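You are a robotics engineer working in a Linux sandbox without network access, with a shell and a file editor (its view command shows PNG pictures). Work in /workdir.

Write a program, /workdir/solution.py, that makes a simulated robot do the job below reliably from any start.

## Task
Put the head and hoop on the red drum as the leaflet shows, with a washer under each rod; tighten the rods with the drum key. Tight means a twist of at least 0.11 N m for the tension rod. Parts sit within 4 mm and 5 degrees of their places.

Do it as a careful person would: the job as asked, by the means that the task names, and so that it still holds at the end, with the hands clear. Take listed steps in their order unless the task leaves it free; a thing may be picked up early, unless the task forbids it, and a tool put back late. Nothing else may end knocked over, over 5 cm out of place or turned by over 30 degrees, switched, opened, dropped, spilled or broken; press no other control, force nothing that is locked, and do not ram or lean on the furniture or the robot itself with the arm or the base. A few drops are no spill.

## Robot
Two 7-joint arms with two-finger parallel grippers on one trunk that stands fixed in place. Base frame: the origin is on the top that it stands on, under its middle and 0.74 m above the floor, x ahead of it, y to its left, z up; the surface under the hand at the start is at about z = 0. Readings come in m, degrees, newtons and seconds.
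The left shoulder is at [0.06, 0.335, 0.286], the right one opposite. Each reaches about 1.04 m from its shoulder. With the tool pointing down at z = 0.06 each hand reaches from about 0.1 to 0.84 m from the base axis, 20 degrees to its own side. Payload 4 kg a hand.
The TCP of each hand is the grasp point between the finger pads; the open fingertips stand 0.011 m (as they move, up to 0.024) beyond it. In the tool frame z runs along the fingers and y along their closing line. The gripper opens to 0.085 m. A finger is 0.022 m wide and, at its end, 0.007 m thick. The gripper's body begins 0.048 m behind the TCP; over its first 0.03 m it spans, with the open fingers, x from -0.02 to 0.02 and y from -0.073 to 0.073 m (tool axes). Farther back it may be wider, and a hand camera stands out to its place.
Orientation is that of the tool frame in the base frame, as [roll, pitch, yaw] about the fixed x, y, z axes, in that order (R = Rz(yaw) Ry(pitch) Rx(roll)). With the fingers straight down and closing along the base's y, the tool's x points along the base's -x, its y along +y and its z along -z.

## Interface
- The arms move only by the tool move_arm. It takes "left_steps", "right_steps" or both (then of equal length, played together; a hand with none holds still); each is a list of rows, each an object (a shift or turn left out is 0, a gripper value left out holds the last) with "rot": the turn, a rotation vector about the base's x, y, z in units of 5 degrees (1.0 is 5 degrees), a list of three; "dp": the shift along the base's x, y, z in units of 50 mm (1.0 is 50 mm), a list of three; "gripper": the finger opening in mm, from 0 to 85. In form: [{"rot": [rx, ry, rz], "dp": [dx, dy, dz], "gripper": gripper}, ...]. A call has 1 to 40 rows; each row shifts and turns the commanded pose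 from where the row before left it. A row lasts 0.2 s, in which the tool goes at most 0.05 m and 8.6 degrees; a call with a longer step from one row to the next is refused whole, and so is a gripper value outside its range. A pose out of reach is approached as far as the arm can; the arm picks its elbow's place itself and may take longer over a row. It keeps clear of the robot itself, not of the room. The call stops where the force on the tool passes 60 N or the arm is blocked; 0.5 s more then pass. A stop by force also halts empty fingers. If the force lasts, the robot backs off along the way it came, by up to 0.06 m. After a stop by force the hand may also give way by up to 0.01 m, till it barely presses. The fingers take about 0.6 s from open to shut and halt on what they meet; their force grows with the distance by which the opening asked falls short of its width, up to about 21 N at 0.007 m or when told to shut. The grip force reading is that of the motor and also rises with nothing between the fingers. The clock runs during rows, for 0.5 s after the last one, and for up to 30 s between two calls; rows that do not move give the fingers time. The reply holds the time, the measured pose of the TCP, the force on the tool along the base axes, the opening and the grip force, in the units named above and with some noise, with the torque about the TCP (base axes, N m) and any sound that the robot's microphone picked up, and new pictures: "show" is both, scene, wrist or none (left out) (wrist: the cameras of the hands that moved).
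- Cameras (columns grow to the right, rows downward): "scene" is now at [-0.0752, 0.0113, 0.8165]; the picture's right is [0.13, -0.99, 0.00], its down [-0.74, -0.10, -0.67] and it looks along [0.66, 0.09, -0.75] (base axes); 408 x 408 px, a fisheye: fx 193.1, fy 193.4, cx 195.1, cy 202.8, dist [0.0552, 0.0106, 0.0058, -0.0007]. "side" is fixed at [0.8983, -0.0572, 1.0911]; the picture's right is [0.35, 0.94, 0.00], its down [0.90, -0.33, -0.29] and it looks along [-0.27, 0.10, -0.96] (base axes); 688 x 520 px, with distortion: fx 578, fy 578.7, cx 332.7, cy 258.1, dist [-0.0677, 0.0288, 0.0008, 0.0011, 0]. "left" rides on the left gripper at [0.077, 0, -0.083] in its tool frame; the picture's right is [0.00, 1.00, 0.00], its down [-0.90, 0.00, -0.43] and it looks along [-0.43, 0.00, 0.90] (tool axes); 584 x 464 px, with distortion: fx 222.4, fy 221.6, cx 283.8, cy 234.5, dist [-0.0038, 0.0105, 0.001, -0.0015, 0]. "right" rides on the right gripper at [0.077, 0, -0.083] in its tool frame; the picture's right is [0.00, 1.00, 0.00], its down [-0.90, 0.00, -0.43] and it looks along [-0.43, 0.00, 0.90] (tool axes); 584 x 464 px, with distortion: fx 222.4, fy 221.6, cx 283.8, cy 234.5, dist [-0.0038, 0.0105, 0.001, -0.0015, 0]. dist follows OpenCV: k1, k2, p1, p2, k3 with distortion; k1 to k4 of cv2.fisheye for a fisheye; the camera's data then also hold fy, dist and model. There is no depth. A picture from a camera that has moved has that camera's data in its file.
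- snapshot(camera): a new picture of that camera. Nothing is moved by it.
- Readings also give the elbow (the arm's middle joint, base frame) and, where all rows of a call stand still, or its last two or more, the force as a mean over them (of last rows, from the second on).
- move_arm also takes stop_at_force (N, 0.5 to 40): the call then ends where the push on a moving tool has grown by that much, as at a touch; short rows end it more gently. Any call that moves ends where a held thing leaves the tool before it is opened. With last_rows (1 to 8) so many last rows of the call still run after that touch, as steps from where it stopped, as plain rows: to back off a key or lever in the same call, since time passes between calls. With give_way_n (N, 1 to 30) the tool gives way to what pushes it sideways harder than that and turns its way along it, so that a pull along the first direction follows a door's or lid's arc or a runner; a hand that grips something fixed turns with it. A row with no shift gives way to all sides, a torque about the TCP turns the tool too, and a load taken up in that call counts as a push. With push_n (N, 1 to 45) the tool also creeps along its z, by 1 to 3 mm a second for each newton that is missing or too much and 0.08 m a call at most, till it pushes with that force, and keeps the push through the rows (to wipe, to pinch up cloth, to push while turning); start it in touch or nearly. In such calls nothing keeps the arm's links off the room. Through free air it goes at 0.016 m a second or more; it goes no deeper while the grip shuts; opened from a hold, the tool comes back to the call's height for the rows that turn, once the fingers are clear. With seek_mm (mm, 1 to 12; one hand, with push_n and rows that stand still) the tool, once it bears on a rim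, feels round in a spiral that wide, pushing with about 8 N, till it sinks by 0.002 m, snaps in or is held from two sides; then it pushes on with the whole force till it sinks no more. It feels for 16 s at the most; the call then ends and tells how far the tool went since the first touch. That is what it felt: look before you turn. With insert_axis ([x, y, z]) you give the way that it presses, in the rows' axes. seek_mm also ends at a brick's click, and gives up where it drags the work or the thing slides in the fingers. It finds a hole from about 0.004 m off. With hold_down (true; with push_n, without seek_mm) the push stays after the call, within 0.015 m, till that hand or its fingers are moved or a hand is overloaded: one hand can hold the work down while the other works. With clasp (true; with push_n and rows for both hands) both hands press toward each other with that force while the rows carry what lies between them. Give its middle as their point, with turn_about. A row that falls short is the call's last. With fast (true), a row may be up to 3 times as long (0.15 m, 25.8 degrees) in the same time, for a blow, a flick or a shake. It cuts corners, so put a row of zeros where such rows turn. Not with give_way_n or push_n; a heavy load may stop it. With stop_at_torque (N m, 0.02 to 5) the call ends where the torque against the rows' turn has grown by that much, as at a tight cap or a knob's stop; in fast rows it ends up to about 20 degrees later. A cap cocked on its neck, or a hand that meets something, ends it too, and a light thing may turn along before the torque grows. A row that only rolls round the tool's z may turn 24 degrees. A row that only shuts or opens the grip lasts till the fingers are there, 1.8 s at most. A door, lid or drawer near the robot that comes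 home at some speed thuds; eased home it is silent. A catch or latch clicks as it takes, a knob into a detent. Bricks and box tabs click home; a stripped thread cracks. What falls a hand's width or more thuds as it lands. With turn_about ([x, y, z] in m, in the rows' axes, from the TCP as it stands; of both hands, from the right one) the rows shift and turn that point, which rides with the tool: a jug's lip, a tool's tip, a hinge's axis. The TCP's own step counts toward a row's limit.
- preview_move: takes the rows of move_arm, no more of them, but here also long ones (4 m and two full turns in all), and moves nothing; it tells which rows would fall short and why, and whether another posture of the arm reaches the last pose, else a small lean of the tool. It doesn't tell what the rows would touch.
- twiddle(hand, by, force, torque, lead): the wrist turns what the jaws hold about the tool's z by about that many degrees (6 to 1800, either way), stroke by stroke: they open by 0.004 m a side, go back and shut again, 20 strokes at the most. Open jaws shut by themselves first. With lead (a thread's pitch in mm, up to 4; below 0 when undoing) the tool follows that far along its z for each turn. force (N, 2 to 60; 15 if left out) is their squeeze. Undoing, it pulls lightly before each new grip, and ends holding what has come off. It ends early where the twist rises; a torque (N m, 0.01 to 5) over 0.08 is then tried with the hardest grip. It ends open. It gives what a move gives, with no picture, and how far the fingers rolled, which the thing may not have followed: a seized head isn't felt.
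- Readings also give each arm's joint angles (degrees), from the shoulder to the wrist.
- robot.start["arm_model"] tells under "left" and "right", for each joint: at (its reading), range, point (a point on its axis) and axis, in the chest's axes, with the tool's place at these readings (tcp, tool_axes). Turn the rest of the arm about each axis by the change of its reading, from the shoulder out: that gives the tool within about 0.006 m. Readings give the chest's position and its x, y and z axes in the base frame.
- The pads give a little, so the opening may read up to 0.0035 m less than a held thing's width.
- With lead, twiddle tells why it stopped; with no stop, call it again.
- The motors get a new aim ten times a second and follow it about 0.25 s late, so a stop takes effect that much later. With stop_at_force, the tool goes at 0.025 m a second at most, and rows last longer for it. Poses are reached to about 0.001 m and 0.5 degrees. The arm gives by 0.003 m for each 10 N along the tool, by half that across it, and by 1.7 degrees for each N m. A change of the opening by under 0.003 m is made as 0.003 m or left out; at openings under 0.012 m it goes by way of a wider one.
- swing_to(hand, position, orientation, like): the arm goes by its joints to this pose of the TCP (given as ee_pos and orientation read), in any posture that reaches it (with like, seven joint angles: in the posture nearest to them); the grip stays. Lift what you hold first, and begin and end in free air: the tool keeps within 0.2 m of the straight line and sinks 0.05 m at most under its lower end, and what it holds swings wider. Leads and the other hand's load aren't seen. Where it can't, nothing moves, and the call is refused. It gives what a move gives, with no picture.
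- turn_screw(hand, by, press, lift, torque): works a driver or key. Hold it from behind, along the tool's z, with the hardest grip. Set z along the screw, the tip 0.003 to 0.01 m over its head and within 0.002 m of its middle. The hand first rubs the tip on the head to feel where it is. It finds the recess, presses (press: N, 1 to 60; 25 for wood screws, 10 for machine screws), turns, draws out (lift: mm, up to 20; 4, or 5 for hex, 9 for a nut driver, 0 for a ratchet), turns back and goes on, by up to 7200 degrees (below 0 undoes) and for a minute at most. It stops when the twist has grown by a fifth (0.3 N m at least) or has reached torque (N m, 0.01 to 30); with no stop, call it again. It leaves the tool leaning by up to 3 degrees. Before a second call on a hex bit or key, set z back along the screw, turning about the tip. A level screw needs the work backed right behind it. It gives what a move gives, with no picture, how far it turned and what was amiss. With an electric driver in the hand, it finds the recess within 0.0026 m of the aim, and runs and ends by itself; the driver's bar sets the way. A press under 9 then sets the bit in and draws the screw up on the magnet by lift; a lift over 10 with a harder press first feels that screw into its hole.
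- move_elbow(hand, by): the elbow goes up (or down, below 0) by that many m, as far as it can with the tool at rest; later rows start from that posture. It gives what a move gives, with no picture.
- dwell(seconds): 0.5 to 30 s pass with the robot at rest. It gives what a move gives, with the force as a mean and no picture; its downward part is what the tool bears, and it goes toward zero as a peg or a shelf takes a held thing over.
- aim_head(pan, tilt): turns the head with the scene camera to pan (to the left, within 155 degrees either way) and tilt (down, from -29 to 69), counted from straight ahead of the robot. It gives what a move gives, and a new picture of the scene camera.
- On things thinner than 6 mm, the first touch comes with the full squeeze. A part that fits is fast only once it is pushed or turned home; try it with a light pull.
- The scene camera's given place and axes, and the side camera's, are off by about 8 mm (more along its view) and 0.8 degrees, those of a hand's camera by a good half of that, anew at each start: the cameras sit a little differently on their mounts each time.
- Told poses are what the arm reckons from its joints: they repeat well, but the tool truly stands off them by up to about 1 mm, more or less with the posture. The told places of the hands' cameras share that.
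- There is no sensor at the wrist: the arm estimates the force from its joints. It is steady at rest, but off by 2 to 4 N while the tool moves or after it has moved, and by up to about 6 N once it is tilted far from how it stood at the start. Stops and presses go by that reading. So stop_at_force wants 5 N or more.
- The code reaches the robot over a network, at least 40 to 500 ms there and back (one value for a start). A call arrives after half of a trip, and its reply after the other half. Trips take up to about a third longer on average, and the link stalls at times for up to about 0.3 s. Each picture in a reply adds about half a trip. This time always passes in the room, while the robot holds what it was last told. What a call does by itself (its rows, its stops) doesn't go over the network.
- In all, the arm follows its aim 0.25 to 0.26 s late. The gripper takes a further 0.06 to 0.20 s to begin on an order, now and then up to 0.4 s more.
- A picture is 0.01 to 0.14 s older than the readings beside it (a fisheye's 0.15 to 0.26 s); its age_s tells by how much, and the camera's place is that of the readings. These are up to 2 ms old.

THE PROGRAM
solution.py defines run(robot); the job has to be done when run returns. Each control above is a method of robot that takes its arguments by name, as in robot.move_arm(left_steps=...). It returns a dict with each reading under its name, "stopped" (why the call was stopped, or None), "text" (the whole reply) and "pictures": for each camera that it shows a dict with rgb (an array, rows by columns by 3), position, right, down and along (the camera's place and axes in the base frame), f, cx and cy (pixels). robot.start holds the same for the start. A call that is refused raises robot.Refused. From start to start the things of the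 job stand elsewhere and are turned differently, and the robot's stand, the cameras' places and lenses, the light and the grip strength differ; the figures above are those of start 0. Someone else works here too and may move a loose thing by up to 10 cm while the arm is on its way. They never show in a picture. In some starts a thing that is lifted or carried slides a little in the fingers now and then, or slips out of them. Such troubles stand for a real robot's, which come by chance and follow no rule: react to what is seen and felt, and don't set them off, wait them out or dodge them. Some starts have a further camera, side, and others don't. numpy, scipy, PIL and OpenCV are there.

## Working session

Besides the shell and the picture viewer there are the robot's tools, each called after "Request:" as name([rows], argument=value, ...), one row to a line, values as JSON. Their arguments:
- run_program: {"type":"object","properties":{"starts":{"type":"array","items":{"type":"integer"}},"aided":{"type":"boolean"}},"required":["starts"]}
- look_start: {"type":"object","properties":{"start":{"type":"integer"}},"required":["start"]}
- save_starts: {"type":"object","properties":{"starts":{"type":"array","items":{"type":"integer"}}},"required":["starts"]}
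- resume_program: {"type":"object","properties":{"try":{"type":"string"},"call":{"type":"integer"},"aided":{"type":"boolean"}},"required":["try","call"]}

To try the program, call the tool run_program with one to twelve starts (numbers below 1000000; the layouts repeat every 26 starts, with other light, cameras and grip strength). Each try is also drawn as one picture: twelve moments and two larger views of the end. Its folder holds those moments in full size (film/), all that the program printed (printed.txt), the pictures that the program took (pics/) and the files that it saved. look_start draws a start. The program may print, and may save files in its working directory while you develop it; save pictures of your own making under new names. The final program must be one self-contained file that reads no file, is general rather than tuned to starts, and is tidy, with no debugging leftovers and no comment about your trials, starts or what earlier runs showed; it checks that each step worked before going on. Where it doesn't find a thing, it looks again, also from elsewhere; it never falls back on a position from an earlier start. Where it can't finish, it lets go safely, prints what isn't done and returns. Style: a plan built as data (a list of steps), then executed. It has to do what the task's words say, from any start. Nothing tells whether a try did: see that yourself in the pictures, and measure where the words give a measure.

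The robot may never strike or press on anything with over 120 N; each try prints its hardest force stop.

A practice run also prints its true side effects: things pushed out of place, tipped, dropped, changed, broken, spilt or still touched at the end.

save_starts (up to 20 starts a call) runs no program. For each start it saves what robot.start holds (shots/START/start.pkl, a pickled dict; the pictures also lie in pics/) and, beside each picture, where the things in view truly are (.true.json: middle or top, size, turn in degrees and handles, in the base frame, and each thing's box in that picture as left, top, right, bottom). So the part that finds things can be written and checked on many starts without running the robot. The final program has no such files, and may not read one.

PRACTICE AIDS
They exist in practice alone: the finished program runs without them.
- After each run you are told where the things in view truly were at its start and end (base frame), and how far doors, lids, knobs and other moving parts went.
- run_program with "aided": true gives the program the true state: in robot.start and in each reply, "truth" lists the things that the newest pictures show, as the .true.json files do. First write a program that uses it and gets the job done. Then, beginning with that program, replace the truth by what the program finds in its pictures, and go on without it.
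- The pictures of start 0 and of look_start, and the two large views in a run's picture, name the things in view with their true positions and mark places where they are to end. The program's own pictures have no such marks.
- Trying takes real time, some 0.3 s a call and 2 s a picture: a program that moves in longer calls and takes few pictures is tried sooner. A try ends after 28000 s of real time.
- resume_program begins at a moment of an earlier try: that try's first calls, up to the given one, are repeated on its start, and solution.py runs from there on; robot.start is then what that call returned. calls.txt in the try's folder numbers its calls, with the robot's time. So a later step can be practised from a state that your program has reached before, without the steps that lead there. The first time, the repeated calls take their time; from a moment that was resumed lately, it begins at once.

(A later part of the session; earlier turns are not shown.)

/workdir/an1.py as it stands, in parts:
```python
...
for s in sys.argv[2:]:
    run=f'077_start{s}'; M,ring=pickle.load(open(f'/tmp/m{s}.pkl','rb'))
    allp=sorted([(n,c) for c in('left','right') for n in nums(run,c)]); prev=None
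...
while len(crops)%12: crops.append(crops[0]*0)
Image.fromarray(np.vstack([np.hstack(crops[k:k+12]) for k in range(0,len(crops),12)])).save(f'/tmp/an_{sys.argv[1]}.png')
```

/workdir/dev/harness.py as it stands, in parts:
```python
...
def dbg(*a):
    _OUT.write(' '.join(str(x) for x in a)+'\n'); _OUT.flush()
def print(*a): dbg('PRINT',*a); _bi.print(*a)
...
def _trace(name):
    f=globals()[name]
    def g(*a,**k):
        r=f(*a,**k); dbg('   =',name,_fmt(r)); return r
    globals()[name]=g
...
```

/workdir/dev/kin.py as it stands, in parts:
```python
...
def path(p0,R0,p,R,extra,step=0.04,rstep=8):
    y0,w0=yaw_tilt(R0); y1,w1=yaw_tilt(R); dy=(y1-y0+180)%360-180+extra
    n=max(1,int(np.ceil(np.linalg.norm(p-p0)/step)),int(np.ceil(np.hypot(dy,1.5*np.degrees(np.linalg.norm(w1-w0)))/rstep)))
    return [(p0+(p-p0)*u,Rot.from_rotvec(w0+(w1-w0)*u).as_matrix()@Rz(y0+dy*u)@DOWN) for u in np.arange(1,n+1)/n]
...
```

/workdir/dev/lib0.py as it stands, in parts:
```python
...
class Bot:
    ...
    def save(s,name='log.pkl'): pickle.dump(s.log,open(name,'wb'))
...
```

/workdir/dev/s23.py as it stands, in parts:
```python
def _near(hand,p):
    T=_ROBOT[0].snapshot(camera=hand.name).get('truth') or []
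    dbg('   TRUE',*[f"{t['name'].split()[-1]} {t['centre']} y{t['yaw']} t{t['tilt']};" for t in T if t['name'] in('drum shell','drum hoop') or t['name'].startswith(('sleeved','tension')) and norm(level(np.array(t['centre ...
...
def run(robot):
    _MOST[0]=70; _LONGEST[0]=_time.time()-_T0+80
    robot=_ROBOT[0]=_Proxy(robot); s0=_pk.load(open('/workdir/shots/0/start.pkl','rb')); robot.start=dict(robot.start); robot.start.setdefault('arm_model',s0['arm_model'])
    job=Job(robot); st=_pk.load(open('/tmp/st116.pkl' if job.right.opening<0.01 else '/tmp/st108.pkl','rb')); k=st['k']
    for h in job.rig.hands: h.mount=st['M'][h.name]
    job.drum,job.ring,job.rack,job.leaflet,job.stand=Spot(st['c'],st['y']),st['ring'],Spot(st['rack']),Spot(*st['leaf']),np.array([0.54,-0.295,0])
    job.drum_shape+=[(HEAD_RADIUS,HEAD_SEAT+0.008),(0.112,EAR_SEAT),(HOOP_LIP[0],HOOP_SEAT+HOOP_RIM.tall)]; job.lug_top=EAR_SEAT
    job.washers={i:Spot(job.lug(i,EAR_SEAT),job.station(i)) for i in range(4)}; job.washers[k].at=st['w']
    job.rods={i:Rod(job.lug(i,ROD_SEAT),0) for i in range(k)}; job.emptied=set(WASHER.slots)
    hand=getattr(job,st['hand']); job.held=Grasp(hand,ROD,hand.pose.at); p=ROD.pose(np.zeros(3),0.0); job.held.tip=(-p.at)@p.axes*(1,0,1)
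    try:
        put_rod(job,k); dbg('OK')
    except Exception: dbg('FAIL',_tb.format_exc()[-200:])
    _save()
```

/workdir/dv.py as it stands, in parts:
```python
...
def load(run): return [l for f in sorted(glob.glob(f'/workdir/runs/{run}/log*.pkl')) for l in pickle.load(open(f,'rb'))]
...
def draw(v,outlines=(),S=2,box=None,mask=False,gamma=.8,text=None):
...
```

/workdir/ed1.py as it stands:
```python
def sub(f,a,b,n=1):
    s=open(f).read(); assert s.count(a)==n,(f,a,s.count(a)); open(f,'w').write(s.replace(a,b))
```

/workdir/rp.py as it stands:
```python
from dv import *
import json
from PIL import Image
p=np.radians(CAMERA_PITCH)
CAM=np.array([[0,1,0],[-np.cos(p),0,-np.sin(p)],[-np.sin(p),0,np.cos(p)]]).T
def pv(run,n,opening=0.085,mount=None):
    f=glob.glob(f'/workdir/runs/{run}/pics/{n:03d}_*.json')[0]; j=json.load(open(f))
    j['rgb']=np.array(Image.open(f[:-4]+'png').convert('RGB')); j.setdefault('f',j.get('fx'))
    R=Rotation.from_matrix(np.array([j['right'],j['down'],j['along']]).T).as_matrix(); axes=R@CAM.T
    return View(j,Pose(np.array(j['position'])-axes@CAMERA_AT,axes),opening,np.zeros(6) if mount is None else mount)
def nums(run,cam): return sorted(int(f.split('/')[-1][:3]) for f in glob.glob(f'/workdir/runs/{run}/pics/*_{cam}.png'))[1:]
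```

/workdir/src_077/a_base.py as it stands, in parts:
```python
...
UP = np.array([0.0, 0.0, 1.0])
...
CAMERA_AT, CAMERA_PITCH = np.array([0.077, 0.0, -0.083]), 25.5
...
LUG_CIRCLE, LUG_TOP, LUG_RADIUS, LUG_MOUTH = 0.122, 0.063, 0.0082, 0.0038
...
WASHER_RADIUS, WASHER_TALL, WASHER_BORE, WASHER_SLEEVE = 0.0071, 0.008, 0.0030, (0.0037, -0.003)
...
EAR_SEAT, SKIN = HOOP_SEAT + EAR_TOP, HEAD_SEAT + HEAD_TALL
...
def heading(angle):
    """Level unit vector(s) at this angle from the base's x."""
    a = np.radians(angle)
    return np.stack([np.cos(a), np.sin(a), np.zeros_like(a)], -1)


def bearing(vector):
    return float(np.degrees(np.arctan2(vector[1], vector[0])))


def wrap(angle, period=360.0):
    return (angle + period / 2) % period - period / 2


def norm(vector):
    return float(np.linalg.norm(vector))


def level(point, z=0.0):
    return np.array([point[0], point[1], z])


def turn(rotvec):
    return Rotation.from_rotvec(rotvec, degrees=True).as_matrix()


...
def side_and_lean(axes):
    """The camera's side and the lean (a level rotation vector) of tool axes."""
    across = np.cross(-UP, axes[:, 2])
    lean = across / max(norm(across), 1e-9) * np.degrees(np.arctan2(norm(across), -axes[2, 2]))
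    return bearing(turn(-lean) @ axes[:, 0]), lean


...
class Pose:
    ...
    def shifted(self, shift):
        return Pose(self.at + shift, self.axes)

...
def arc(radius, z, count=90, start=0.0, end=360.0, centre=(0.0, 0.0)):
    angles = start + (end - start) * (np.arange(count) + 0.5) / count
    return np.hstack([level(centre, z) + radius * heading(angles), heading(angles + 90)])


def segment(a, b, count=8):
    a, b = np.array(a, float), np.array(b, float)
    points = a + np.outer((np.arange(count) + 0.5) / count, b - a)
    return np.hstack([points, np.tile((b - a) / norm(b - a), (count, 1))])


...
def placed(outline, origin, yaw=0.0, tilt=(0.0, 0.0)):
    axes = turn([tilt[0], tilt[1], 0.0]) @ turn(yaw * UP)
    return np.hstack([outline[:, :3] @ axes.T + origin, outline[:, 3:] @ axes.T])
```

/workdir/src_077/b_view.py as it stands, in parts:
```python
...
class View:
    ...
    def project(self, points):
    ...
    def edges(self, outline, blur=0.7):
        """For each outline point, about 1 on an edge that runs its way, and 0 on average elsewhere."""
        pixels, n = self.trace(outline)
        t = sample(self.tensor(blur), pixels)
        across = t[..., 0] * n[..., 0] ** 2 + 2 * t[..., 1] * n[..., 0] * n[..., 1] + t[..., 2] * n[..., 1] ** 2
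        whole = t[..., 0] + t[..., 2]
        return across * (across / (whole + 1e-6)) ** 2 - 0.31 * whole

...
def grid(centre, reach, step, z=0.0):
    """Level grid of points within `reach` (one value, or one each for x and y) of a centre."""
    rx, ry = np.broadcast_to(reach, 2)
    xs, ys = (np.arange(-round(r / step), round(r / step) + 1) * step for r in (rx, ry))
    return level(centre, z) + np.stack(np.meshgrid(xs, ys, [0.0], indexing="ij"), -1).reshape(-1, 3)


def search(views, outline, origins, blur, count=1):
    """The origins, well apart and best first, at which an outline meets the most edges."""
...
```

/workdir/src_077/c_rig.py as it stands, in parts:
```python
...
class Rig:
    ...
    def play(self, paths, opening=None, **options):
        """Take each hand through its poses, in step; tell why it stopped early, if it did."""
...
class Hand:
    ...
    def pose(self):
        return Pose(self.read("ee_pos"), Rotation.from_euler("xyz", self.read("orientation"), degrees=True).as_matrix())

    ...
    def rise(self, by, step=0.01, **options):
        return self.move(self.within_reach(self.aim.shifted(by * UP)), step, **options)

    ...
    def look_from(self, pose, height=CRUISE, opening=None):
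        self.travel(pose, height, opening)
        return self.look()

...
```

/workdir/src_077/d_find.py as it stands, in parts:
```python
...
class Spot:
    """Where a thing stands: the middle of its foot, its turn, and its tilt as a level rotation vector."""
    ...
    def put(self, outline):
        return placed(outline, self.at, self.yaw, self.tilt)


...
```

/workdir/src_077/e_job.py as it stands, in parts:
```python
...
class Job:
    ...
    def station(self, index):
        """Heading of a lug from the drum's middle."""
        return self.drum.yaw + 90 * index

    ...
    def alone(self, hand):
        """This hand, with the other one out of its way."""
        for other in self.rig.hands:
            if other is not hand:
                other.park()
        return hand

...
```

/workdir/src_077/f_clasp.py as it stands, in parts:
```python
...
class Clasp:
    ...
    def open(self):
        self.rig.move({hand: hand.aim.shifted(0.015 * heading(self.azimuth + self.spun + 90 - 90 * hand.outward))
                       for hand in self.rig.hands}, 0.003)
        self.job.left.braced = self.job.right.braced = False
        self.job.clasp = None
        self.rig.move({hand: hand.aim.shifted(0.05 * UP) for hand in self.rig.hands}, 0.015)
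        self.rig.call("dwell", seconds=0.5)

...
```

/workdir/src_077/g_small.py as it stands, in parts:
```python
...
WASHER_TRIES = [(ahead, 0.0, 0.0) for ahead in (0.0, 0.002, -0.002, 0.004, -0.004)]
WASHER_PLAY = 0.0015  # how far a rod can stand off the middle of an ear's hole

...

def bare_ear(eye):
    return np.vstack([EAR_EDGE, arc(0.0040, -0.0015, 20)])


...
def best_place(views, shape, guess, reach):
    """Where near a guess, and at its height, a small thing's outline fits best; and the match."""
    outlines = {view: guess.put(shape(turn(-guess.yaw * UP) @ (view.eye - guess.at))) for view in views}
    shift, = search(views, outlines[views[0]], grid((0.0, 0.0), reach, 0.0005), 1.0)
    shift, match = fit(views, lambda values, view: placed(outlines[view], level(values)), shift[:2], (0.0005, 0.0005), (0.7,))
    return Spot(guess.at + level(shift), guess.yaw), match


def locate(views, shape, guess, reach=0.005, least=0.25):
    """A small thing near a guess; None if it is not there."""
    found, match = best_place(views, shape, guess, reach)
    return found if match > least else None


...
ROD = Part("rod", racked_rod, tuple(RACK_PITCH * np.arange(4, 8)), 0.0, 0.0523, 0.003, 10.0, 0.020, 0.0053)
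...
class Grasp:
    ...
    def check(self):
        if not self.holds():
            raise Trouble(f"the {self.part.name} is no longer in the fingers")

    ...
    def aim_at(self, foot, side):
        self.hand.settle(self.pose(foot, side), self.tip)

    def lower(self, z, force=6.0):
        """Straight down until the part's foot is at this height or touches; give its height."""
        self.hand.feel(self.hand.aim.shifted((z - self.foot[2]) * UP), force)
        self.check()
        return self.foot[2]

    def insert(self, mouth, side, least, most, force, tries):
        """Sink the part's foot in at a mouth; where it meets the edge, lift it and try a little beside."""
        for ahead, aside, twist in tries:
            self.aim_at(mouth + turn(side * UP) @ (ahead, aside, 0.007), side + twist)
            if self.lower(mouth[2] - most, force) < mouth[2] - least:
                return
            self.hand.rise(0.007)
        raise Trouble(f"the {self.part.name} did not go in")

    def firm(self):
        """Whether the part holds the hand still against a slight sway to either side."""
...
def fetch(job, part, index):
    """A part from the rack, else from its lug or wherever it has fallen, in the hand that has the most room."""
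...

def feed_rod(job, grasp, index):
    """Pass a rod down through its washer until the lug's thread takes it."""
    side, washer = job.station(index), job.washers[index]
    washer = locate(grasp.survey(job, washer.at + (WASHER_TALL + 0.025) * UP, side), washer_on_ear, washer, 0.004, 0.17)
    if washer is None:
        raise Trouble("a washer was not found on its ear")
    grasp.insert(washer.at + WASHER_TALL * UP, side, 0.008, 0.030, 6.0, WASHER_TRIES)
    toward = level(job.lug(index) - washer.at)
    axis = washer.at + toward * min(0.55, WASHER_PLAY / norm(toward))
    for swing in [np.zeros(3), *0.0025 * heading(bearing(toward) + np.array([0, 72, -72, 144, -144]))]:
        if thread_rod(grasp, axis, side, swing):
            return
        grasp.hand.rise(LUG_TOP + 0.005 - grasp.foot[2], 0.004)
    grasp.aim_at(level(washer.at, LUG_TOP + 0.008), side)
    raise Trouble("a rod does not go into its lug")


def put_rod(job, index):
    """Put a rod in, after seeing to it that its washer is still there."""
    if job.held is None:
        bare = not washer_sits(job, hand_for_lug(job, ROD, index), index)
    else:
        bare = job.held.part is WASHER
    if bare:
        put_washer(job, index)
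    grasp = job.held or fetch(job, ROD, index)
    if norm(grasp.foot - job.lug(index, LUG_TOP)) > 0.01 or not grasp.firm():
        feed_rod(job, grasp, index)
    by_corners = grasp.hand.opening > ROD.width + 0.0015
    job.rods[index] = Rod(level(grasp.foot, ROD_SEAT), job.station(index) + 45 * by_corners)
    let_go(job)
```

View /tmp/an_w.png

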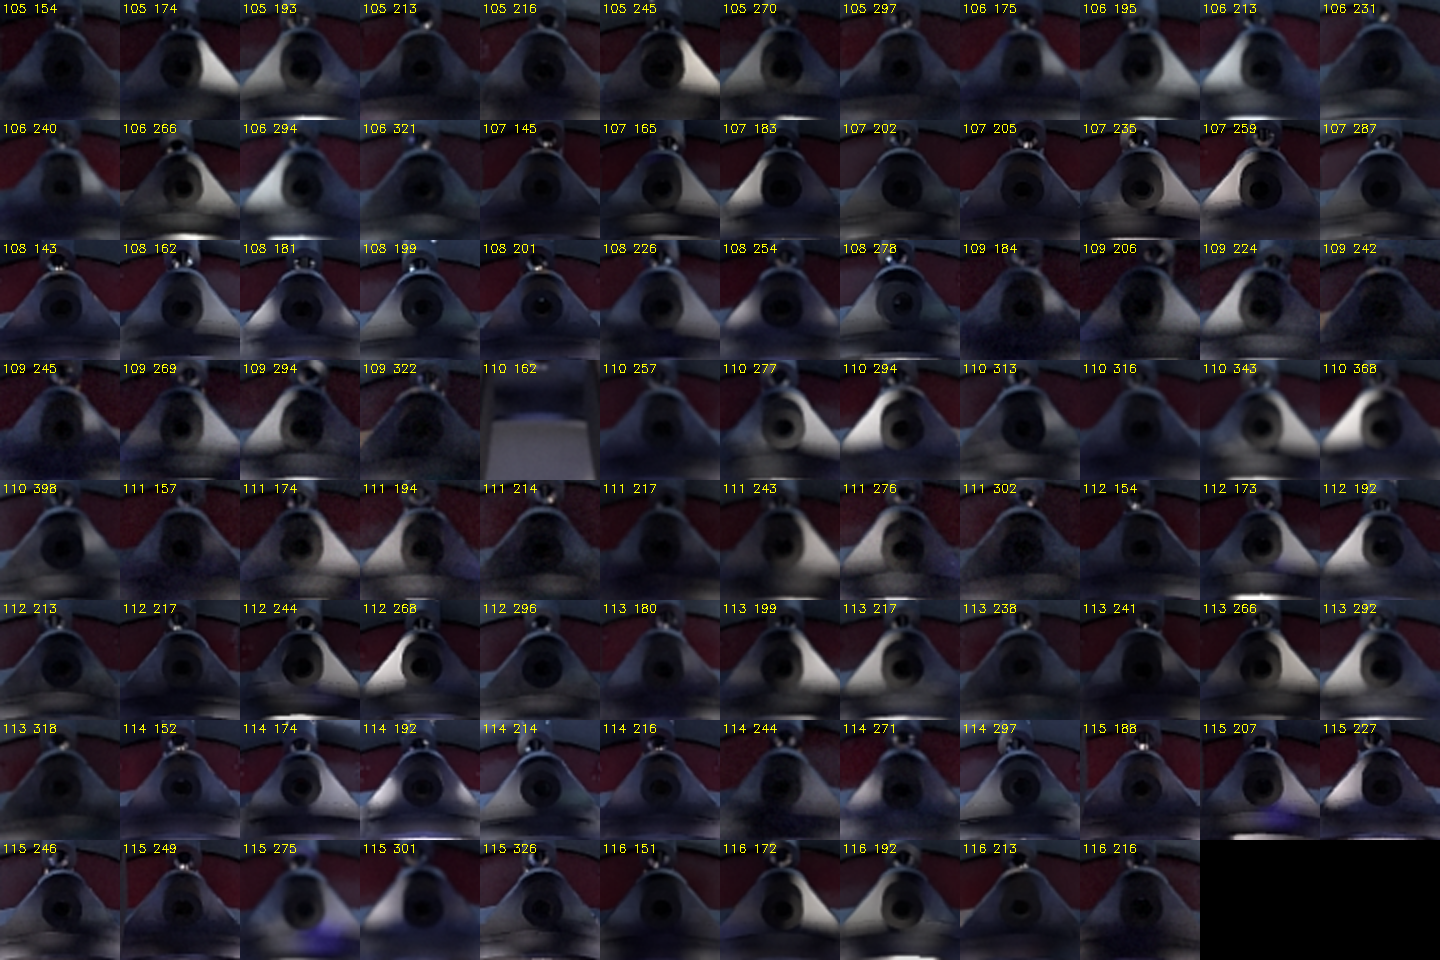

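View /tmp/an_l.png

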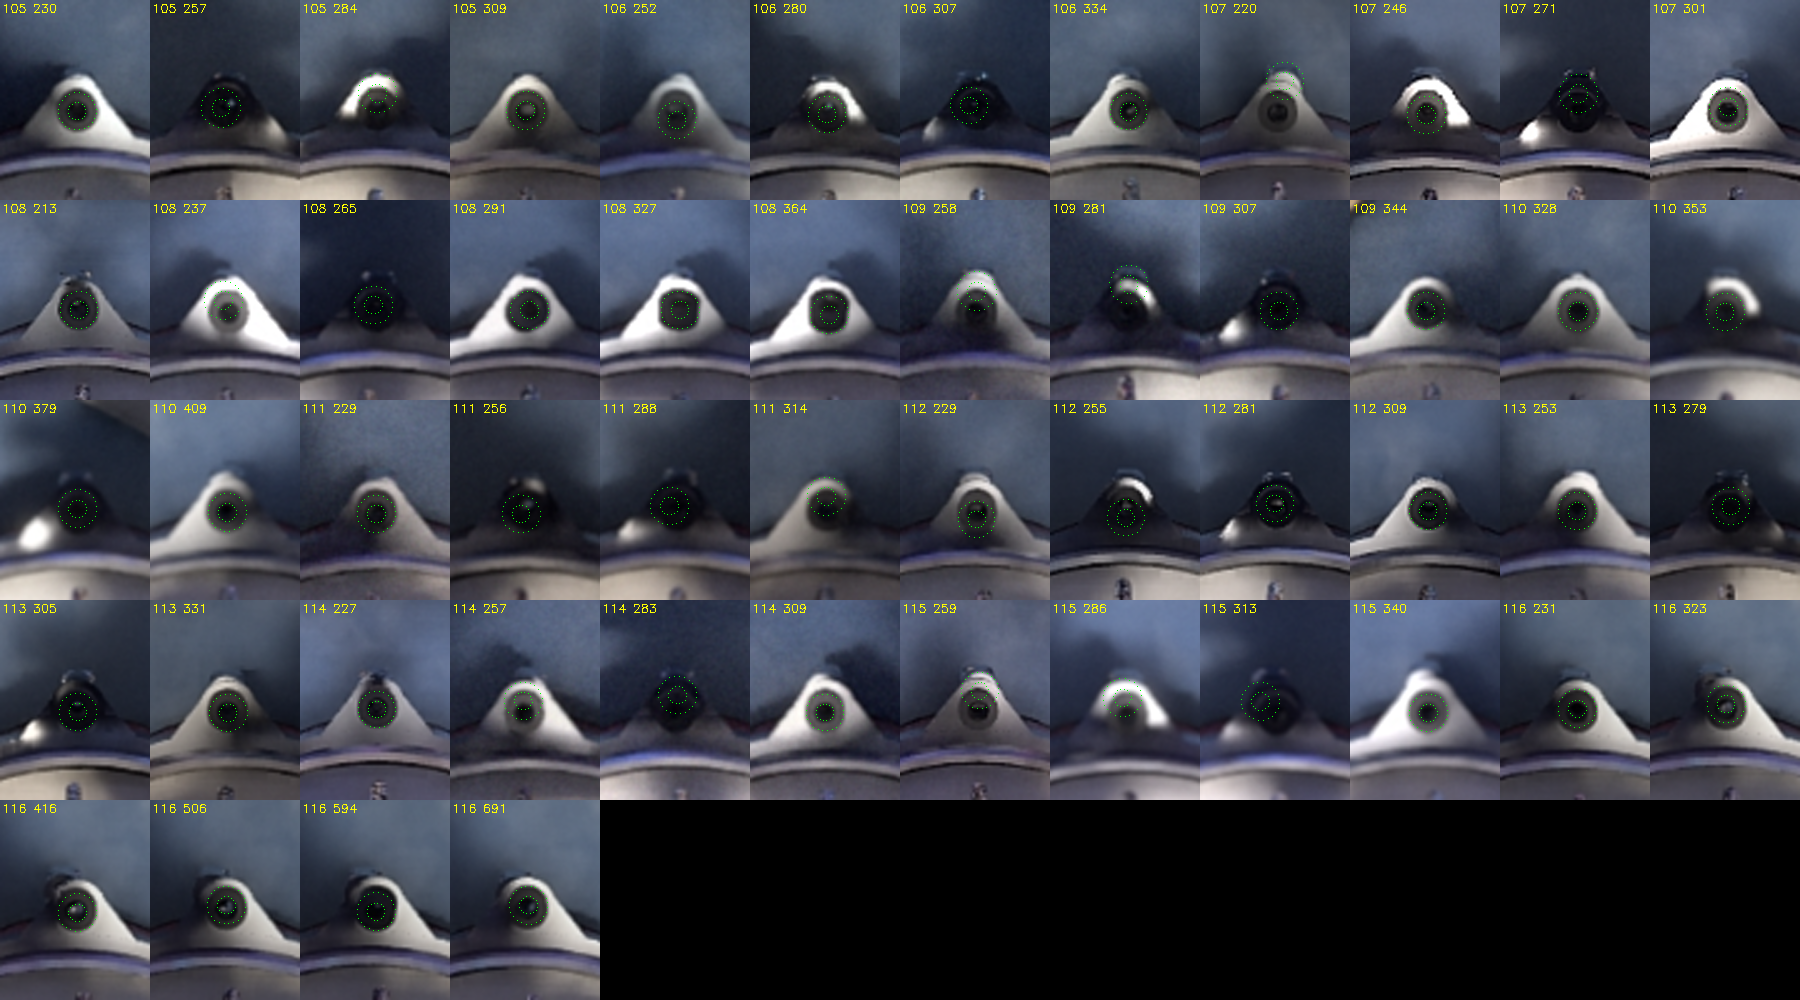

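```bash
cd /workdir; sed -n 151,157p src/b_view.py; cat > an2.py <<'E'
from rp import *
import sys
def lug_shape(eye):
    toward=bearing(eye)
    return np.vstack([arc(LUG_RADIUS,0.0,24,toward-130,toward+130),arc(LUG_MOUTH,0.0,16)])
crops=[]
for s in sys.argv[2:]:
    run=f'077_start{s}'; M,ring=pickle.load(open(f'/tmp/m{s}.pkl','rb'))
    allp=sorted([(n,c) for c in('left','right') for n in nums(run,c)]); prev=None
    for i,(n,c) in enumerate(allp):
        j=json.load(open(glob.glob(f'runs/{run}/pics/{n:03d}_*.json')[0]))
        R=Rotation.from_matrix(np.array([j['right'],j['down'],j['along']]).T).as_matrix(); axes=R@CAM.T; at=np.array(j['position'])-axes@CAMERA_AT
        side,lean=side_and_lean(axes)
        if abs(norm(lean)-10)>1.2 or n<120 or abs(norm(level(at-ring))-0.142)>0.01: continue
        if abs(at[2]-0.146)<0.003:
            v=pv(run,n,0.04,M[c]); ear=Spot(level(at,EAR_SEAT)-0.02*heading(side),side)
            w,cov=best_place([v],washer_on_ear,ear,0.006)
            rt=lambda p:np.round(1000*turn(-side*UP)@level(p),1)[:2].tolist()
            bel=level(ring)+LUG_CIRCLE*heading(side)
            l,ml=best_place([v],lug_shape,Spot(level(bel,LUG_TOP),side),0.005)
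            print(s,n,round(side),f'w {cov:.2f} lug {ml:.2f} lug-w',rt(l.at-w.at),'lug-bel',rt(l.at-bel),flush=True)
            x,y=v.project(level(bel,LUG_TOP)[None])[0].astype(int); im=cv2.resize(v.picture['rgb'][y-20:y+24,x-22:x+22],(154,154),interpolation=cv2.INTER_CUBIC)
            im=(255*(im/255.)**0.6).astype(np.uint8).copy()
            for p in (v.project(l.put(lug_shape(turn(-side*UP)@(v.eye-l.at)))[:,:3])-(x-22,y-20)+0.5)*3.5: im[int(np.clip(p[1],0,153)),int(np.clip(p[0],0,153))]=(0,255,0)
            cv2.putText(im,f'{s} {n}',(2,12),0,0.4,(255,255,0),1); crops.append(im)
while len(crops)%12: crops.append(crops[0]*0)
Image.fromarray(np.vstack([np.hstack(crops[k:k+12]) for k in range(0,len(crops),12)])).save(f'/tmp/an_{sys.argv[1]}.png')
E
time (python3 an2.py a 105 106 107 108 109 110 > /tmp/a.txt & python3 an2.py b 111 112 113 114 115 116 > /tmp/b.txt; wait); cat /tmp/a.txt /tmp/b.txt
```

```text
def unhidden(outline, eye, centre, discs):
    """The outline without the points that level discs (radius, z) around `centre` hide from an eye."""
    points, keep = outline[:, :3], np.ones(len(outline), bool)
    for radius, z in discs:
        crossing = points + (eye - points) * ((z - points[:, 2]) / (eye[2] - points[:, 2]))[:, None]
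        keep &= (points[:, 2] > z - 0.0005) | (np.linalg.norm(crossing[:, :2] - centre[:2], axis=1) > radius)
    return outline[keep]
105 154 59 w 0.50 lug 0.16 lug-w [3.9, -0.7] lug-bel [3.3, 0.6]
105 174 149 w 0.58 lug 0.21 lug-w [-8.4, 1.4] lug-bel [-7.7, 1.9]
105 193 -121 w 0.55 lug 0.14 lug-w [4.0, 0.7] lug-bel [3.5, 0.3]
105 213 -31 w 0.52 lug 0.33 lug-w [2.5, -0.5] lug-bel [1.4, -0.6]
105 216 59 w 0.48 lug 0.14 lug-w [2.9, -1.3] lug-bel [2.4, 0.8]
105 245 149 w 0.54 lug 0.09 lug-w [-7.0, -0.4] lug-bel [-6.4, 0.7]
105 270 -121 w 0.51 lug 0.21 lug-w [1.4, 0.2] lug-bel [0.2, -0.1]
105 297 -31 w 0.57 lug 0.24 lug-w [1.6, -0.3] lug-bel [0.6, -0.5]
106 175 41 w 0.59 lug 0.20 lug-w [4.4, -0.5] lug-bel [4.9, -0.4]
106 195 131 w 0.53 lug 0.14 lug-w [1.6, 1.1] lug-bel [1.9, -1.2]
106 213 -139 w 0.51 lug 0.08 lug-w [2.4, 2.6] lug-bel [0.8, 0.1]
106 231 -49 w 0.42 lug 0.23 lug-w [3.4, 1.3] lug-bel [0.5, 0.5]
106 240 41 w 0.54 lug 0.13 lug-w [4.5, 0.7] lug-bel [4.7, 0.2]
106 266 131 w 0.50 lug 0.17 lug-w [-0.8, 1.5] lug-bel [-0.6, 0.2]
106 294 -139 w 0.57 lug 0.02 lug-w [-3.0, 3.0] lug-bel [-4.7, 0.8]
106 321 -48 w 0.55 lug 0.14 lug-w [-0.3, 0.3] lug-bel [-0.3, 0.0]
107 145 17 w 0.53 lug 0.22 lug-w [4.5, -1.9] lug-bel [1.2, -1.7]
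107 165 107 w 0.58 lug 0.15 lug-w [0.9, -2.1] lug-bel [-0.3, 0.3]
107 183 -164 w 0.57 lug 0.15 lug-w [1.9, -0.2] lug-bel [2.4, 1.2]
107 202 -73 w 0.58 lug 0.21 lug-w [1.8, -0.2] lug-bel [1.2, -2.2]
107 205 17 w 0.58 lug 0.24 lug-w [4.1, -2.0] lug-bel [2.8, -1.8]
107 235 107 w 0.54 lug 0.36 lug-w [2.1, 1.0] lug-bel [0.7, -1.1]
107 259 -163 w 0.54 lug 0.25 lug-w [2.4, -0.9] lug-bel [-0.2, 0.4]
107 287 -74 w 0.52 lug 0.19 lug-w [1.1, -1.1] lug-bel [1.2, -0.5]
108 143 5 w 0.58 lug 0.19 lug-w [3.8, 0.8] lug-bel [3.5, -2.1]
108 162 95 w 0.57 lug 0.22 lug-w [3.4, -0.2] lug-bel [0.1, -0.1]
108 181 -175 w 0.52 lug 0.15 lug-w [-0.4, -0.7] lug-bel [-0.8, 1.7]
108 199 -85 w 0.56 lug 0.20 lug-w [-0.9, 0.4] lug-bel [2.0, -0.7]
108 201 5 w 0.52 lug 0.19 lug-w [4.8, 0.9] lug-bel [4.5, -2.4]
108 226 95 w 0.57 lug 0.22 lug-w [4.1, -0.0] lug-bel [1.2, -2.2]
108 254 -175 w 0.55 lug 0.20 lug-w [3.0, -1.4] lug-bel [1.6, 0.5]
108 278 -85 w 0.41 lug 0.24 lug-w [2.9, 1.4] lug-bel [3.4, -0.7]
109 184 48 w 0.52 lug 0.19 lug-w [1.7, 1.1] lug-bel [-1.9, 1.2]
109 206 138 w 0.53 lug 0.13 lug-w [4.5, -3.1] lug-bel [3.1, 2.2]
109 224 -132 w 0.55 lug 0.18 lug-w [-9.3, -2.3] lug-bel [-6.4, 0.6]
109 242 -42 w 0.46 lug 0.13 lug-w [-1.3, 0.6] lug-bel [-0.3, -0.6]
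109 245 48 w 0.47 lug 0.22 lug-w [11.5, 0.1] lug-bel [7.7, -0.1]
109 269 138 w 0.52 lug 0.23 lug-w [2.3, -1.7] lug-bel [0.9, 1.0]
109 294 -132 w 0.51 lug 0.25 lug-w [2.0, -0.6] lug-bel [2.5, -0.0]
109 322 -42 w 0.39 lug 0.22 lug-w [-0.1, -2.0] lug-bel [-0.5, -2.8]
110 257 26 w 0.52 lug 0.28 lug-w [3.5, 1.2] lug-bel [3.4, -0.2]
110 277 116 w 0.58 lug 0.34 lug-w [1.1, 0.3] lug-bel [-0.1, -1.4]
110 294 -154 w 0.53 lug 0.21 lug-w [2.4, 0.6] lug-bel [0.5, 1.0]
110 313 -64 w 0.56 lug 0.09 lug-w [1.8, 0.3] lug-bel [1.7, 1.4]
110 316 26 w 0.51 lug 0.24 lug-w [3.7, 0.3] lug-bel [3.9, -0.6]
110 343 116 w 0.58 lug 0.26 lug-w [1.2, 0.5] lug-bel [0.2, -0.7]
110 368 -154 w 0.52 lug 0.28 lug-w [3.1, 0.5] lug-bel [1.4, 0.2]
110 398 -64 w 0.63 lug 0.18 lug-w [1.7, -0.1] lug-bel [1.3, 1.1]
111 157 46 w 0.49 lug 0.17 lug-w [1.6, -1.6] lug-bel [1.6, -1.0]
111 174 136 w 0.49 lug 0.08 lug-w [1.7, 1.6] lug-bel [2.6, 0.4]
111 194 -134 w 0.47 lug 0.26 lug-w [1.8, 0.7] lug-bel [1.1, -0.9]
111 214 -44 w 0.52 lug 0.25 lug-w [4.7, -0.7] lug-bel [3.4, -1.2]
111 217 46 w 0.47 lug 0.19 lug-w [1.8, -1.7] lug-bel [1.4, 0.7]
111 243 136 w 0.55 lug 0.17 lug-w [2.4, 1.6] lug-bel [4.0, 2.1]
111 276 -134 w 0.53 lug 0.21 lug-w [1.0, -0.9] lug-bel [-0.7, -2.6]
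111 302 -44 w 0.50 lug 0.10 lug-w [1.8, -0.5] lug-bel [1.3, 2.0]
112 154 31 w 0.54 lug 0.26 lug-w [4.2, 1.8] lug-bel [3.1, 0.2]
112 173 121 w 0.53 lug 0.37 lug-w [1.9, -0.6] lug-bel [1.2, -0.5]
112 192 -149 w 0.55 lug 0.16 lug-w [0.4, 0.5] lug-bel [0.9, 0.1]
112 213 -59 w 0.54 lug 0.10 lug-w [2.7, 2.4] lug-bel [2.7, 0.8]
112 217 31 w 0.59 lug 0.20 lug-w [1.1, 1.7] lug-bel [-0.0, -1.5]
112 244 121 w 0.49 lug 0.23 lug-w [0.2, -0.4] lug-bel [-1.9, -1.5]
112 268 -149 w 0.53 lug 0.14 lug-w [2.7, 0.6] lug-bel [2.3, 1.5]
112 296 -59 w 0.65 lug 0.14 lug-w [1.7, 0.4] lug-bel [1.6, 0.8]
113 180 52 w 0.47 lug 0.15 lug-w [4.9, -1.5] lug-bel [2.8, 0.6]
113 199 142 w 0.55 lug 0.18 lug-w [-6.7, 0.3] lug-bel [-6.9, 2.4]
113 217 -128 w 0.53 lug 0.12 lug-w [2.7, -0.0] lug-bel [3.3, 0.4]
113 238 -38 w 0.54 lug 0.20 lug-w [0.3, -0.6] lug-bel [0.1, -0.7]
113 241 52 w 0.49 lug 0.23 lug-w [2.1, -1.4] lug-bel [0.3, -0.2]
113 266 142 w 0.54 lug 0.19 lug-w [2.0, -0.7] lug-bel [0.6, 0.2]
113 292 -128 w 0.56 lug 0.12 lug-w [-0.2, -3.1] lug-bel [1.1, -3.8]
113 318 -38 w 0.53 lug 0.22 lug-w [-0.2, 0.4] lug-bel [-1.3, 0.3]
114 152 3 w 0.47 lug 0.24 lug-w [1.5, 1.3] lug-bel [0.0, 0.4]
114 174 93 w 0.56 lug 0.13 lug-w [3.0, -0.0] lug-bel [2.5, 1.0]
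114 192 -177 w 0.53 lug 0.15 lug-w [-7.0, -0.6] lug-bel [-6.8, -0.2]
114 214 -87 w 0.58 lug 0.21 lug-w [1.6, 1.9] lug-bel [2.6, 0.5]
114 216 3 w 0.56 lug 0.17 lug-w [4.6, 0.5] lug-bel [3.4, -0.4]
114 244 93 w 0.50 lug 0.20 lug-w [4.1, -1.0] lug-bel [2.8, -0.6]
114 271 -177 w 0.48 lug 0.11 lug-w [2.3, -0.6] lug-bel [2.1, -0.1]
114 297 -87 w 0.57 lug 0.16 lug-w [0.3, 1.5] lug-bel [0.5, 0.0]
115 188 21 w 0.56 lug 0.26 lug-w [2.0, -1.9] lug-bel [0.6, -1.7]
115 207 111 w 0.57 lug 0.17 lug-w [-0.2, -0.2] lug-bel [-0.5, -0.4]
115 227 -160 w 0.58 lug 0.22 lug-w [1.8, 2.4] lug-bel [1.4, 1.9]
115 246 -69 w 0.47 lug 0.23 lug-w [2.2, -0.5] lug-bel [1.1, -1.5]
115 249 21 w 0.51 lug 0.27 lug-w [3.4, -1.6] lug-bel [2.3, -1.2]
115 275 110 w 0.61 lug 0.09 lug-w [2.0, -0.1] lug-bel [2.0, 0.1]
115 301 -160 w 0.58 lug 0.30 lug-w [4.1, 1.7] lug-bel [3.3, 1.0]
115 326 -69 w 0.44 lug 0.26 lug-w [2.8, -0.9] lug-bel [0.8, -1.9]
116 151 63 w 0.57 lug 0.12 lug-w [3.8, 1.3] lug-bel [3.3, 1.4]
116 172 154 w 0.53 lug 0.25 lug-w [3.2, 0.2] lug-bel [2.5, -0.9]
116 192 -116 w 0.57 lug 0.28 lug-w [1.7, 0.4] lug-bel [0.2, -1.6]
116 213 -27 w 0.51 lug 0.21 lug-w [0.3, 0.7] lug-bel [0.0, 0.8]
116 216 64 w 0.53 lug 0.22 lug-w [0.7, 2.8] lug-bel [-0.5, 0.9]
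real	0m4.877s
user	0m8.358s
sys	0m0.427s
```

View /tmp/an_b.png

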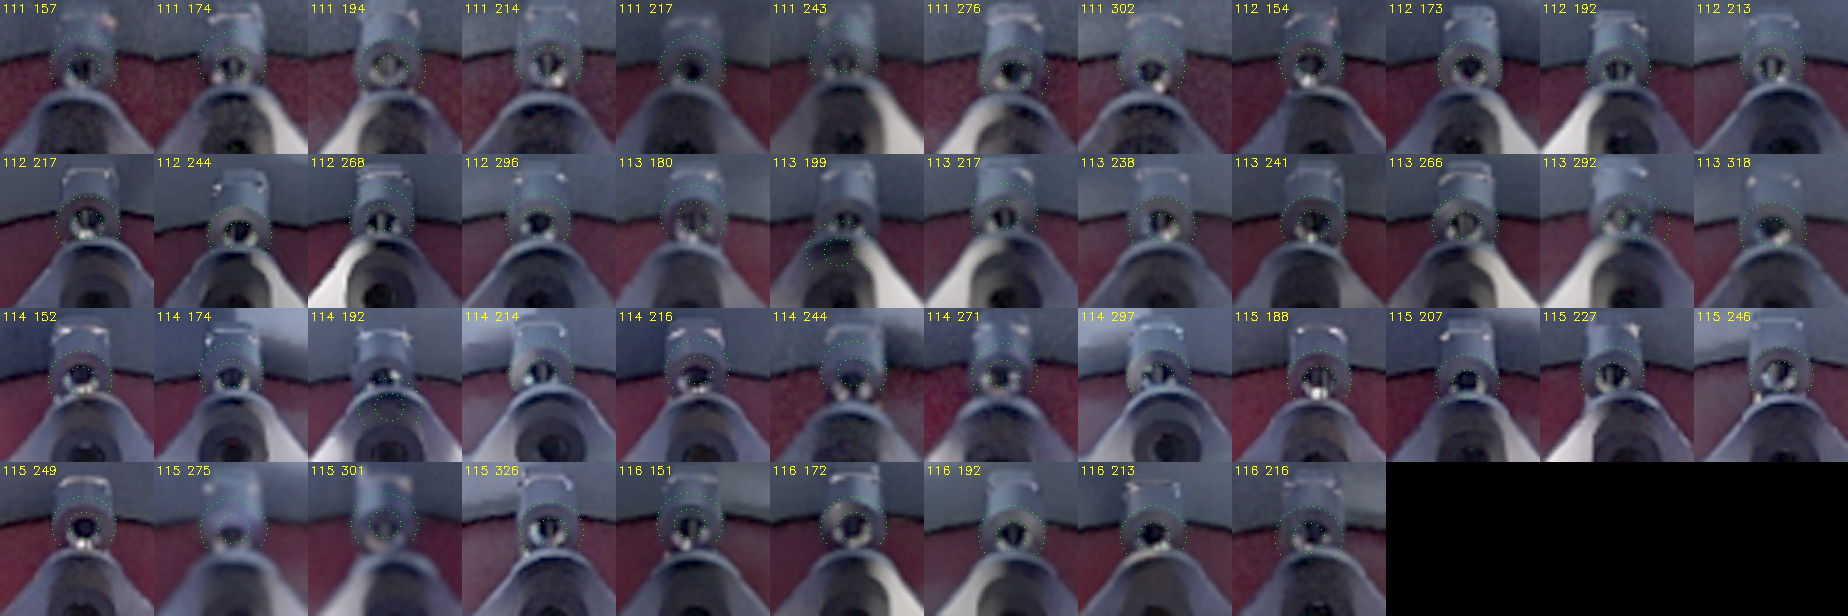

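```bash
cd /workdir; sed -n 139,149p src/b_view.py; grep -n "def rise" -A6 src/c_rig.py; grep -n "def travel" -A32 src/c_rig.py; cat ed1.py; cat > an3.py <<'E'
from rp import *
def shapes(eye,r,low):
    toward=bearing(eye)
    sides=[segment(f+low*UP,f,14) for f in r*heading(toward+np.array([90,-90]))] if low else []
    return np.vstack([arc(LUG_RADIUS,0.0,24,toward-130,toward+130),arc(LUG_MOUTH,0.0,16),*sides])
V=[(0,0),(0.007,-0.03),(0.0076,-0.03),(0.0082,-0.03),(0.0082,-0.02)]
rows=[]
for s in range(105,117):
    run=f'077_start{s}'; M,ring=pickle.load(open(f'/tmp/m{s}.pkl','rb'))
    for n,c in sorted([(n,c) for c in('left','right') for n in nums(run,c)]):
        j=json.load(open(glob.glob(f'runs/{run}/pics/{n:03d}_*.json')[0]))
        R=Rotation.from_matrix(np.array([j['right'],j['down'],j['along']]).T).as_matrix(); axes=R@CAM.T; at=np.array(j['position'])-axes@CAMERA_AT
        side,lean=side_and_lean(axes)
        if abs(norm(lean)-10)>1.2 or n<120 or abs(norm(level(at-ring))-0.142)>0.01 or abs(at[2]-0.146)>0.003: continue
        v=pv(run,n,0.04,M[c]); w,cov=best_place([v],washer_on_ear,Spot(level(at,EAR_SEAT)-0.02*heading(side),side),0.006)
        lug=level(w.at,LUG_TOP); offs=grid((0.0015,0),(0.003,0.009),0.0005); row=[]
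        for r,low in V:
            o=shapes(v.eye-lug,r,low); b,=search([v],o,lug+offs@turn(side*UP).T,0.7)
            row+= [1000*(b-lug)@heading(side+90), v.edges(placed(o,b)).mean()]
        rows.append([s,n]+row)
rows=np.array(rows); T=rows[:,2::2]; med=np.median(T,1)
print('match',rows[:,3::2].mean(0).round(3),'min',rows[:,3::2].min(0).round(2),'std',T.std(0).round(2),'max',abs(T).max(0),'outl',(abs(T-med[:,None])>1.2).sum(0))
for r in rows[(abs(T-med[:,None])>1.2).any(1)|(abs(med)>2.2)]: print(np.round(r,2).tolist())
E
python3 an3.py
```

```text
def search(views, outline, origins, blur, count=1):
    """The origins, well apart and best first, at which an outline meets the most edges."""
    shifts = np.hstack([origins, np.zeros_like(origins)])
    scores = np.concatenate([sum(view.edges(outline + part[:, None], blur).sum(1) for view in views)
                             for part in np.array_split(shifts, -(-len(shifts) // 500))])
    best = []
    for _ in range(count):
        best.append(origins[scores.argmax()])
        scores[np.linalg.norm(origins - best[-1], axis=1) < 0.012] = -np.inf
    return best

182:    def rise(self, by, step=0.01, **options):
183-        return self.move(self.within_reach(self.aim.shifted(by * UP)), step, **options)
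184-
185-    def settle(self, goal, tip, within=0.0005):
186-        """Bring a point of the tool to its place by the readings; a small hop each time frees the joints."""
187-        for _ in range(3):
188-            error = goal.point(tip) - self.pose.point(tip)
165:    def travel(self, goal, height=0.0, opening=None, then=()):
166-        way = self.route(goal, height, then)
167-        stopped = self.rig.play({self: way + way[-1:] * 2}, opening)
168-        if stopped:
169-            raise Trouble(f"the {self.name} hand was stopped on its way ({stopped})")
170-        if norm(self.pose.at - way[-1].at) > 0.02:
171-            raise Trouble(f"the {self.name} hand did not get there")
172-        self.rebase()
173-
174-    def rebase(self):
175-        """In free air, count the next rows from where the tool really is."""
176-        if norm(self.pose.at - self.aim.at) > 0.0012:
177-            self.aim = Pose(self.pose.at, self.aim.axes)
178-
179-    def move(self, goal, step=0.04, opening=None, **options):
180-        return self.rig.move({self: goal}, step, opening, **options)
181-
182-    def rise(self, by, step=0.01, **options):
183-        return self.move(self.within_reach(self.aim.shifted(by * UP)), step, **options)
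184-
185-    def settle(self, goal, tip, within=0.0005):
186-        """Bring a point of the tool to its place by the readings; a small hop each time frees the joints."""
187-        for _ in range(3):
188-            error = goal.point(tip) - self.pose.point(tip)
189-            if norm(error[:2]) < within and abs(error[2]) < 0.001:
190-                break
191-            aim = Pose(self.aim.at + (error if norm(error) > 0.002 else 0.6 * error), goal.axes)
192-            hop = aim.shifted(0.002 * UP)
193-            self.rig.play({self: between(self.aim, hop, 0.01, 4.0) + [hop, aim]})
194-
195-    def feel(self, goal, force=6.0, step=0.002):
196-        """Go gently toward a pose; tell whether something was touched."""
197-        return bool(self.move(goal, step, stop_at_force=force))
def sub(f,a,b,n=1):
    s=open(f).read(); assert s.count(a)==n,(f,a,s.count(a)); open(f,'w').write(s.replace(a,b))
match [0.189 0.208 0.248 0.244 0.253] min [0.06 0.07 0.07 0.06 0.06] std [1.33 1.37 1.23 1.24 1.24] max [3.  3.5 3.5 3.5 3.5] outl [2 2 0 0 0]
[106.0, 213.0, 2.5, 0.09, 3.0, 0.17, 3.0, 0.18, 3.0, 0.15, 3.0, 0.14]
[109.0, 206.0, -3.0, 0.13, -3.5, 0.22, -3.0, 0.24, -3.0, 0.25, -3.0, 0.22]
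[109.0, 224.0, -3.0, 0.12, -3.0, 0.15, -3.5, 0.17, -3.5, 0.16, -3.5, 0.14]
[109.0, 245.0, 2.5, 0.15, 0.0, 0.14, 0.5, 0.17, 1.0, 0.23, 1.5, 0.22]
[110.0, 398.0, -0.5, 0.17, -2.0, 0.08, -0.5, 0.1, -0.5, 0.13, -0.5, 0.16]
[112.0, 213.0, 3.0, 0.11, 2.5, 0.07, 2.5, 0.11, 2.5, 0.12, 2.5, 0.15]
[113.0, 292.0, -3.0, 0.12, 0.5, 0.16, -0.0, 0.21, -0.0, 0.18, -0.5, 0.14]
[114.0, 216.0, 1.0, 0.16, 2.0, 0.18, 0.5, 0.25, 0.5, 0.29, 0.5, 0.27]
[116.0, 216.0, 2.5, 0.2, 3.0, 0.15, 2.5, 0.16, 2.5, 0.14, 2.0, 0.17]
```

```bash
cd /workdir; cat > /tmp/e3.py <<'E'
import sys; sys.path.insert(0,'/workdir')
from ed1 import sub
f='/workdir/src/g_small.py'
sub(f,'''WASHER_PLAY = 0.0015''','''WASHER_DRAWS = (0, 180, 90, -90)  # the headings, from outward, in which a rod's tip draws a cocked washer
WASHER_PLAY = 0.0015''')
sub(f,'''def bare_ear(eye):''','''def lug_shape(eye):
    """A lug about its mouth, without the edge that lies behind the ear."""
    return np.vstack([arc(LUG_RADIUS, 0.0, 24, bearing(eye) - 130, bearing(eye) + 130), arc(LUG_MOUTH, 0.0, 16),
                      *(segment(top - 0.03 * UP, top, 14) for top in 0.0076 * heading(bearing(eye) + np.array([90, -90])))])


def bare_ear(eye):''')
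sub(f,'''    def insert(self, mouth, side, least, most, force, tries):
        """Sink the part's foot in at a mouth; where it meets the edge, lift it and try a little beside."""
        for ahead, aside, twist in tries:
            self.aim_at(mouth + turn(side * UP) @ (ahead, aside, 0.007), side + twist)
            if self.lower(mouth[2] - most, force) < mouth[2] - least:
                return
            self.hand.rise(0.007)
''','''    def draw(self, toward):
        """Lift the foot just off what it bears on, and move it a little to one side and back."""
        rest = self.hand.aim.shifted(0.001 * UP)
        self.hand.rig.play({self.hand: [rest] * 2 + [rest.shifted(0.004 * heading(toward))] * 3 + [rest] * 2})

    def insert(self, mouth, side, least, most, force, tries, draws=()):
        """Sink the part's foot in at a mouth; caught in it, draw it about, and on its edge, try a little beside."""
        for ahead, aside, twist in tries:
            self.aim_at(mouth + turn(side * UP) @ (ahead, aside, 0.007), side + twist)
            depth = mouth[2] - self.lower(mouth[2] - most, force)
            for toward in draws:
                if 0.001 < depth <= least:
                    self.draw(side + toward)
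                    depth = mouth[2] - self.lower(mouth[2] - most, force)
            if depth > least:
                return
            self.hand.rise(0.007)
''')
sub(f,'''def feed_rod(job, grasp, index):
    """Pass a rod down through its washer until the lug's thread takes it."""
''','''def sight_lug(job, grasp, index):
    """Look past a held rod and under the ear; give how far along the hoop the lug lies from the washer."""
    side, seat = job.station(index), job.lug(index, EAR_SEAT)
    view = job.alone(grasp.hand).look_from(grasp.pose(seat + turn(side * UP) @ (0.03, 0.028, -0.009), side - 25))
    grasp.check()
    washer = job.washers[index] = locate([view], washer_on_ear, Spot(seat, side), 0.008, 0.17) or job.washers[index]
    under = level(washer.at, LUG_TOP)
    lug, = search([view], lug_shape(view.eye - under), under + grid((0.0015, 0.0), (0.003, 0.009), 0.0005) @ turn(side * UP).T, 0.7)
    job.drum.yaw += wrap(bearing(lug - job.drum.at) - side)
    return (lug - under) @ heading(side + 90)


def feed_rod(job, grasp, index, aside=None):
    """Pass a rod down through its washer until the lug's thread takes it; to a sighted lug it draws the hoop round."""
''')
sub(f,'''6.0, WASHER_TRIES)
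''','''6.0, WASHER_TRIES, WASHER_DRAWS)
''')
sub(f,'''    for swing in [np.zeros(3), *0.0025''','''    if aside is not None:
        axis += (aside - (axis - washer.at) @ heading(side + 90)) * heading(side + 90)
    for swing in [np.zeros(3), *0.0025''')
sub(f,'''    grasp.aim_at(level(washer.at, LUG_TOP + 0.008), side)
''','''    grasp.aim_at(level(axis, LUG_TOP + 0.008), side)
''')
sub(f,'''    grasp = job.held or fetch(job, ROD, index)
    if norm(grasp.foot - job.lug(index, LUG_TOP)) > 0.01 or not grasp.firm():
        feed_rod(job, grasp, index)
''','''    again, grasp = job.held is not None, job.held or fetch(job, ROD, index)
    if norm(grasp.foot - job.lug(index, LUG_TOP)) > 0.01 or not grasp.firm():
        feed_rod(job, grasp, index, sight_lug(job, grasp, index) if again else None)
''')
f='/workdir/dev/s23.py'
sub(f,'''        put_rod(job,k); dbg('OK')''','''        if k==0:
            g=job.held; w=job.washers[0].at; s=job.station(0); g.insert(w+WASHER_TALL*UP,s,0.008,0.030,6.0,WASHER_TRIES)
            g.aim_at(level(w,0.072)-0.0045*heading(s+90),s); _near(hand,g.foot); hand.rise(0.06)
            _trace('sight_lug'); put_rod(job,k); dbg('yaw',job.drum.yaw)
        else: _trace('sight_lug'); put_rod(job,k)
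        dbg('OK')''')
sub(f,'_MOST[0]=70; _LONGEST[0]=_time.time()-_T0+80','_MOST[0]=70; _LONGEST[0]=_time.time()-_T0+100')
E
python3 /tmp/e3.py && grep -n "class Spot" -B1 -A8 src/a_base.py; grep -n "def route" -A26 src/c_rig.py; ./mk.sh dev/harness.py dev/s23.py
```

```text
153:    def route(self, goal, height=0.0, then=()):
154-        """Up to `height`, across, and down to the goal, turning the way that the wrist allows."""
155-        start = self.aim
156-        if norm(level(goal.at - start.at)) <= 0.065 and abs(wrap(goal.side - start.side)) <= 15:
157-            height = min(height, max(start.at[2], goal.at[2]))
158-        rise, over = (pose.shifted(max(height - pose.at[2], 0.0) * UP) for pose in (start, goal))
159-        up = between(start, rise, 0.03, 8.0) + [rise] if rise.at[2] > start.at[2] + 0.001 else []
160-        down = [over] + between(over, goal, 0.025, 8.0) if over.at[2] > goal.at[2] + 0.001 else []
161-        ways = [[self.within_reach(pose) for pose in up + between(rise, over, 0.04, 8.0, extra) + down]
162-                for extra in (0.0, 360.0, -360.0) if abs(wrap(goal.side - start.side) + extra) < 365]
163-        return min(ways, key=lambda way: len(way) + 10 * max(abs(self.wrist_angles(way + list(then))).max(), 176))
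164-
165-    def travel(self, goal, height=0.0, opening=None, then=()):
166-        way = self.route(goal, height, then)
167-        stopped = self.rig.play({self: way + way[-1:] * 2}, opening)
168-        if stopped:
169-            raise Trouble(f"the {self.name} hand was stopped on its way ({stopped})")
170-        if norm(self.pose.at - way[-1].at) > 0.02:
171-            raise Trouble(f"the {self.name} hand did not get there")
172-        self.rebase()
173-
174-    def rebase(self):
175-        """In free air, count the next rows from where the tool really is."""
176-        if norm(self.pose.at - self.aim.at) > 0.0012:
177-            self.aim = Pose(self.pose.at, self.aim.axes)
178-
179-    def move(self, goal, step=0.04, opening=None, **options):
```

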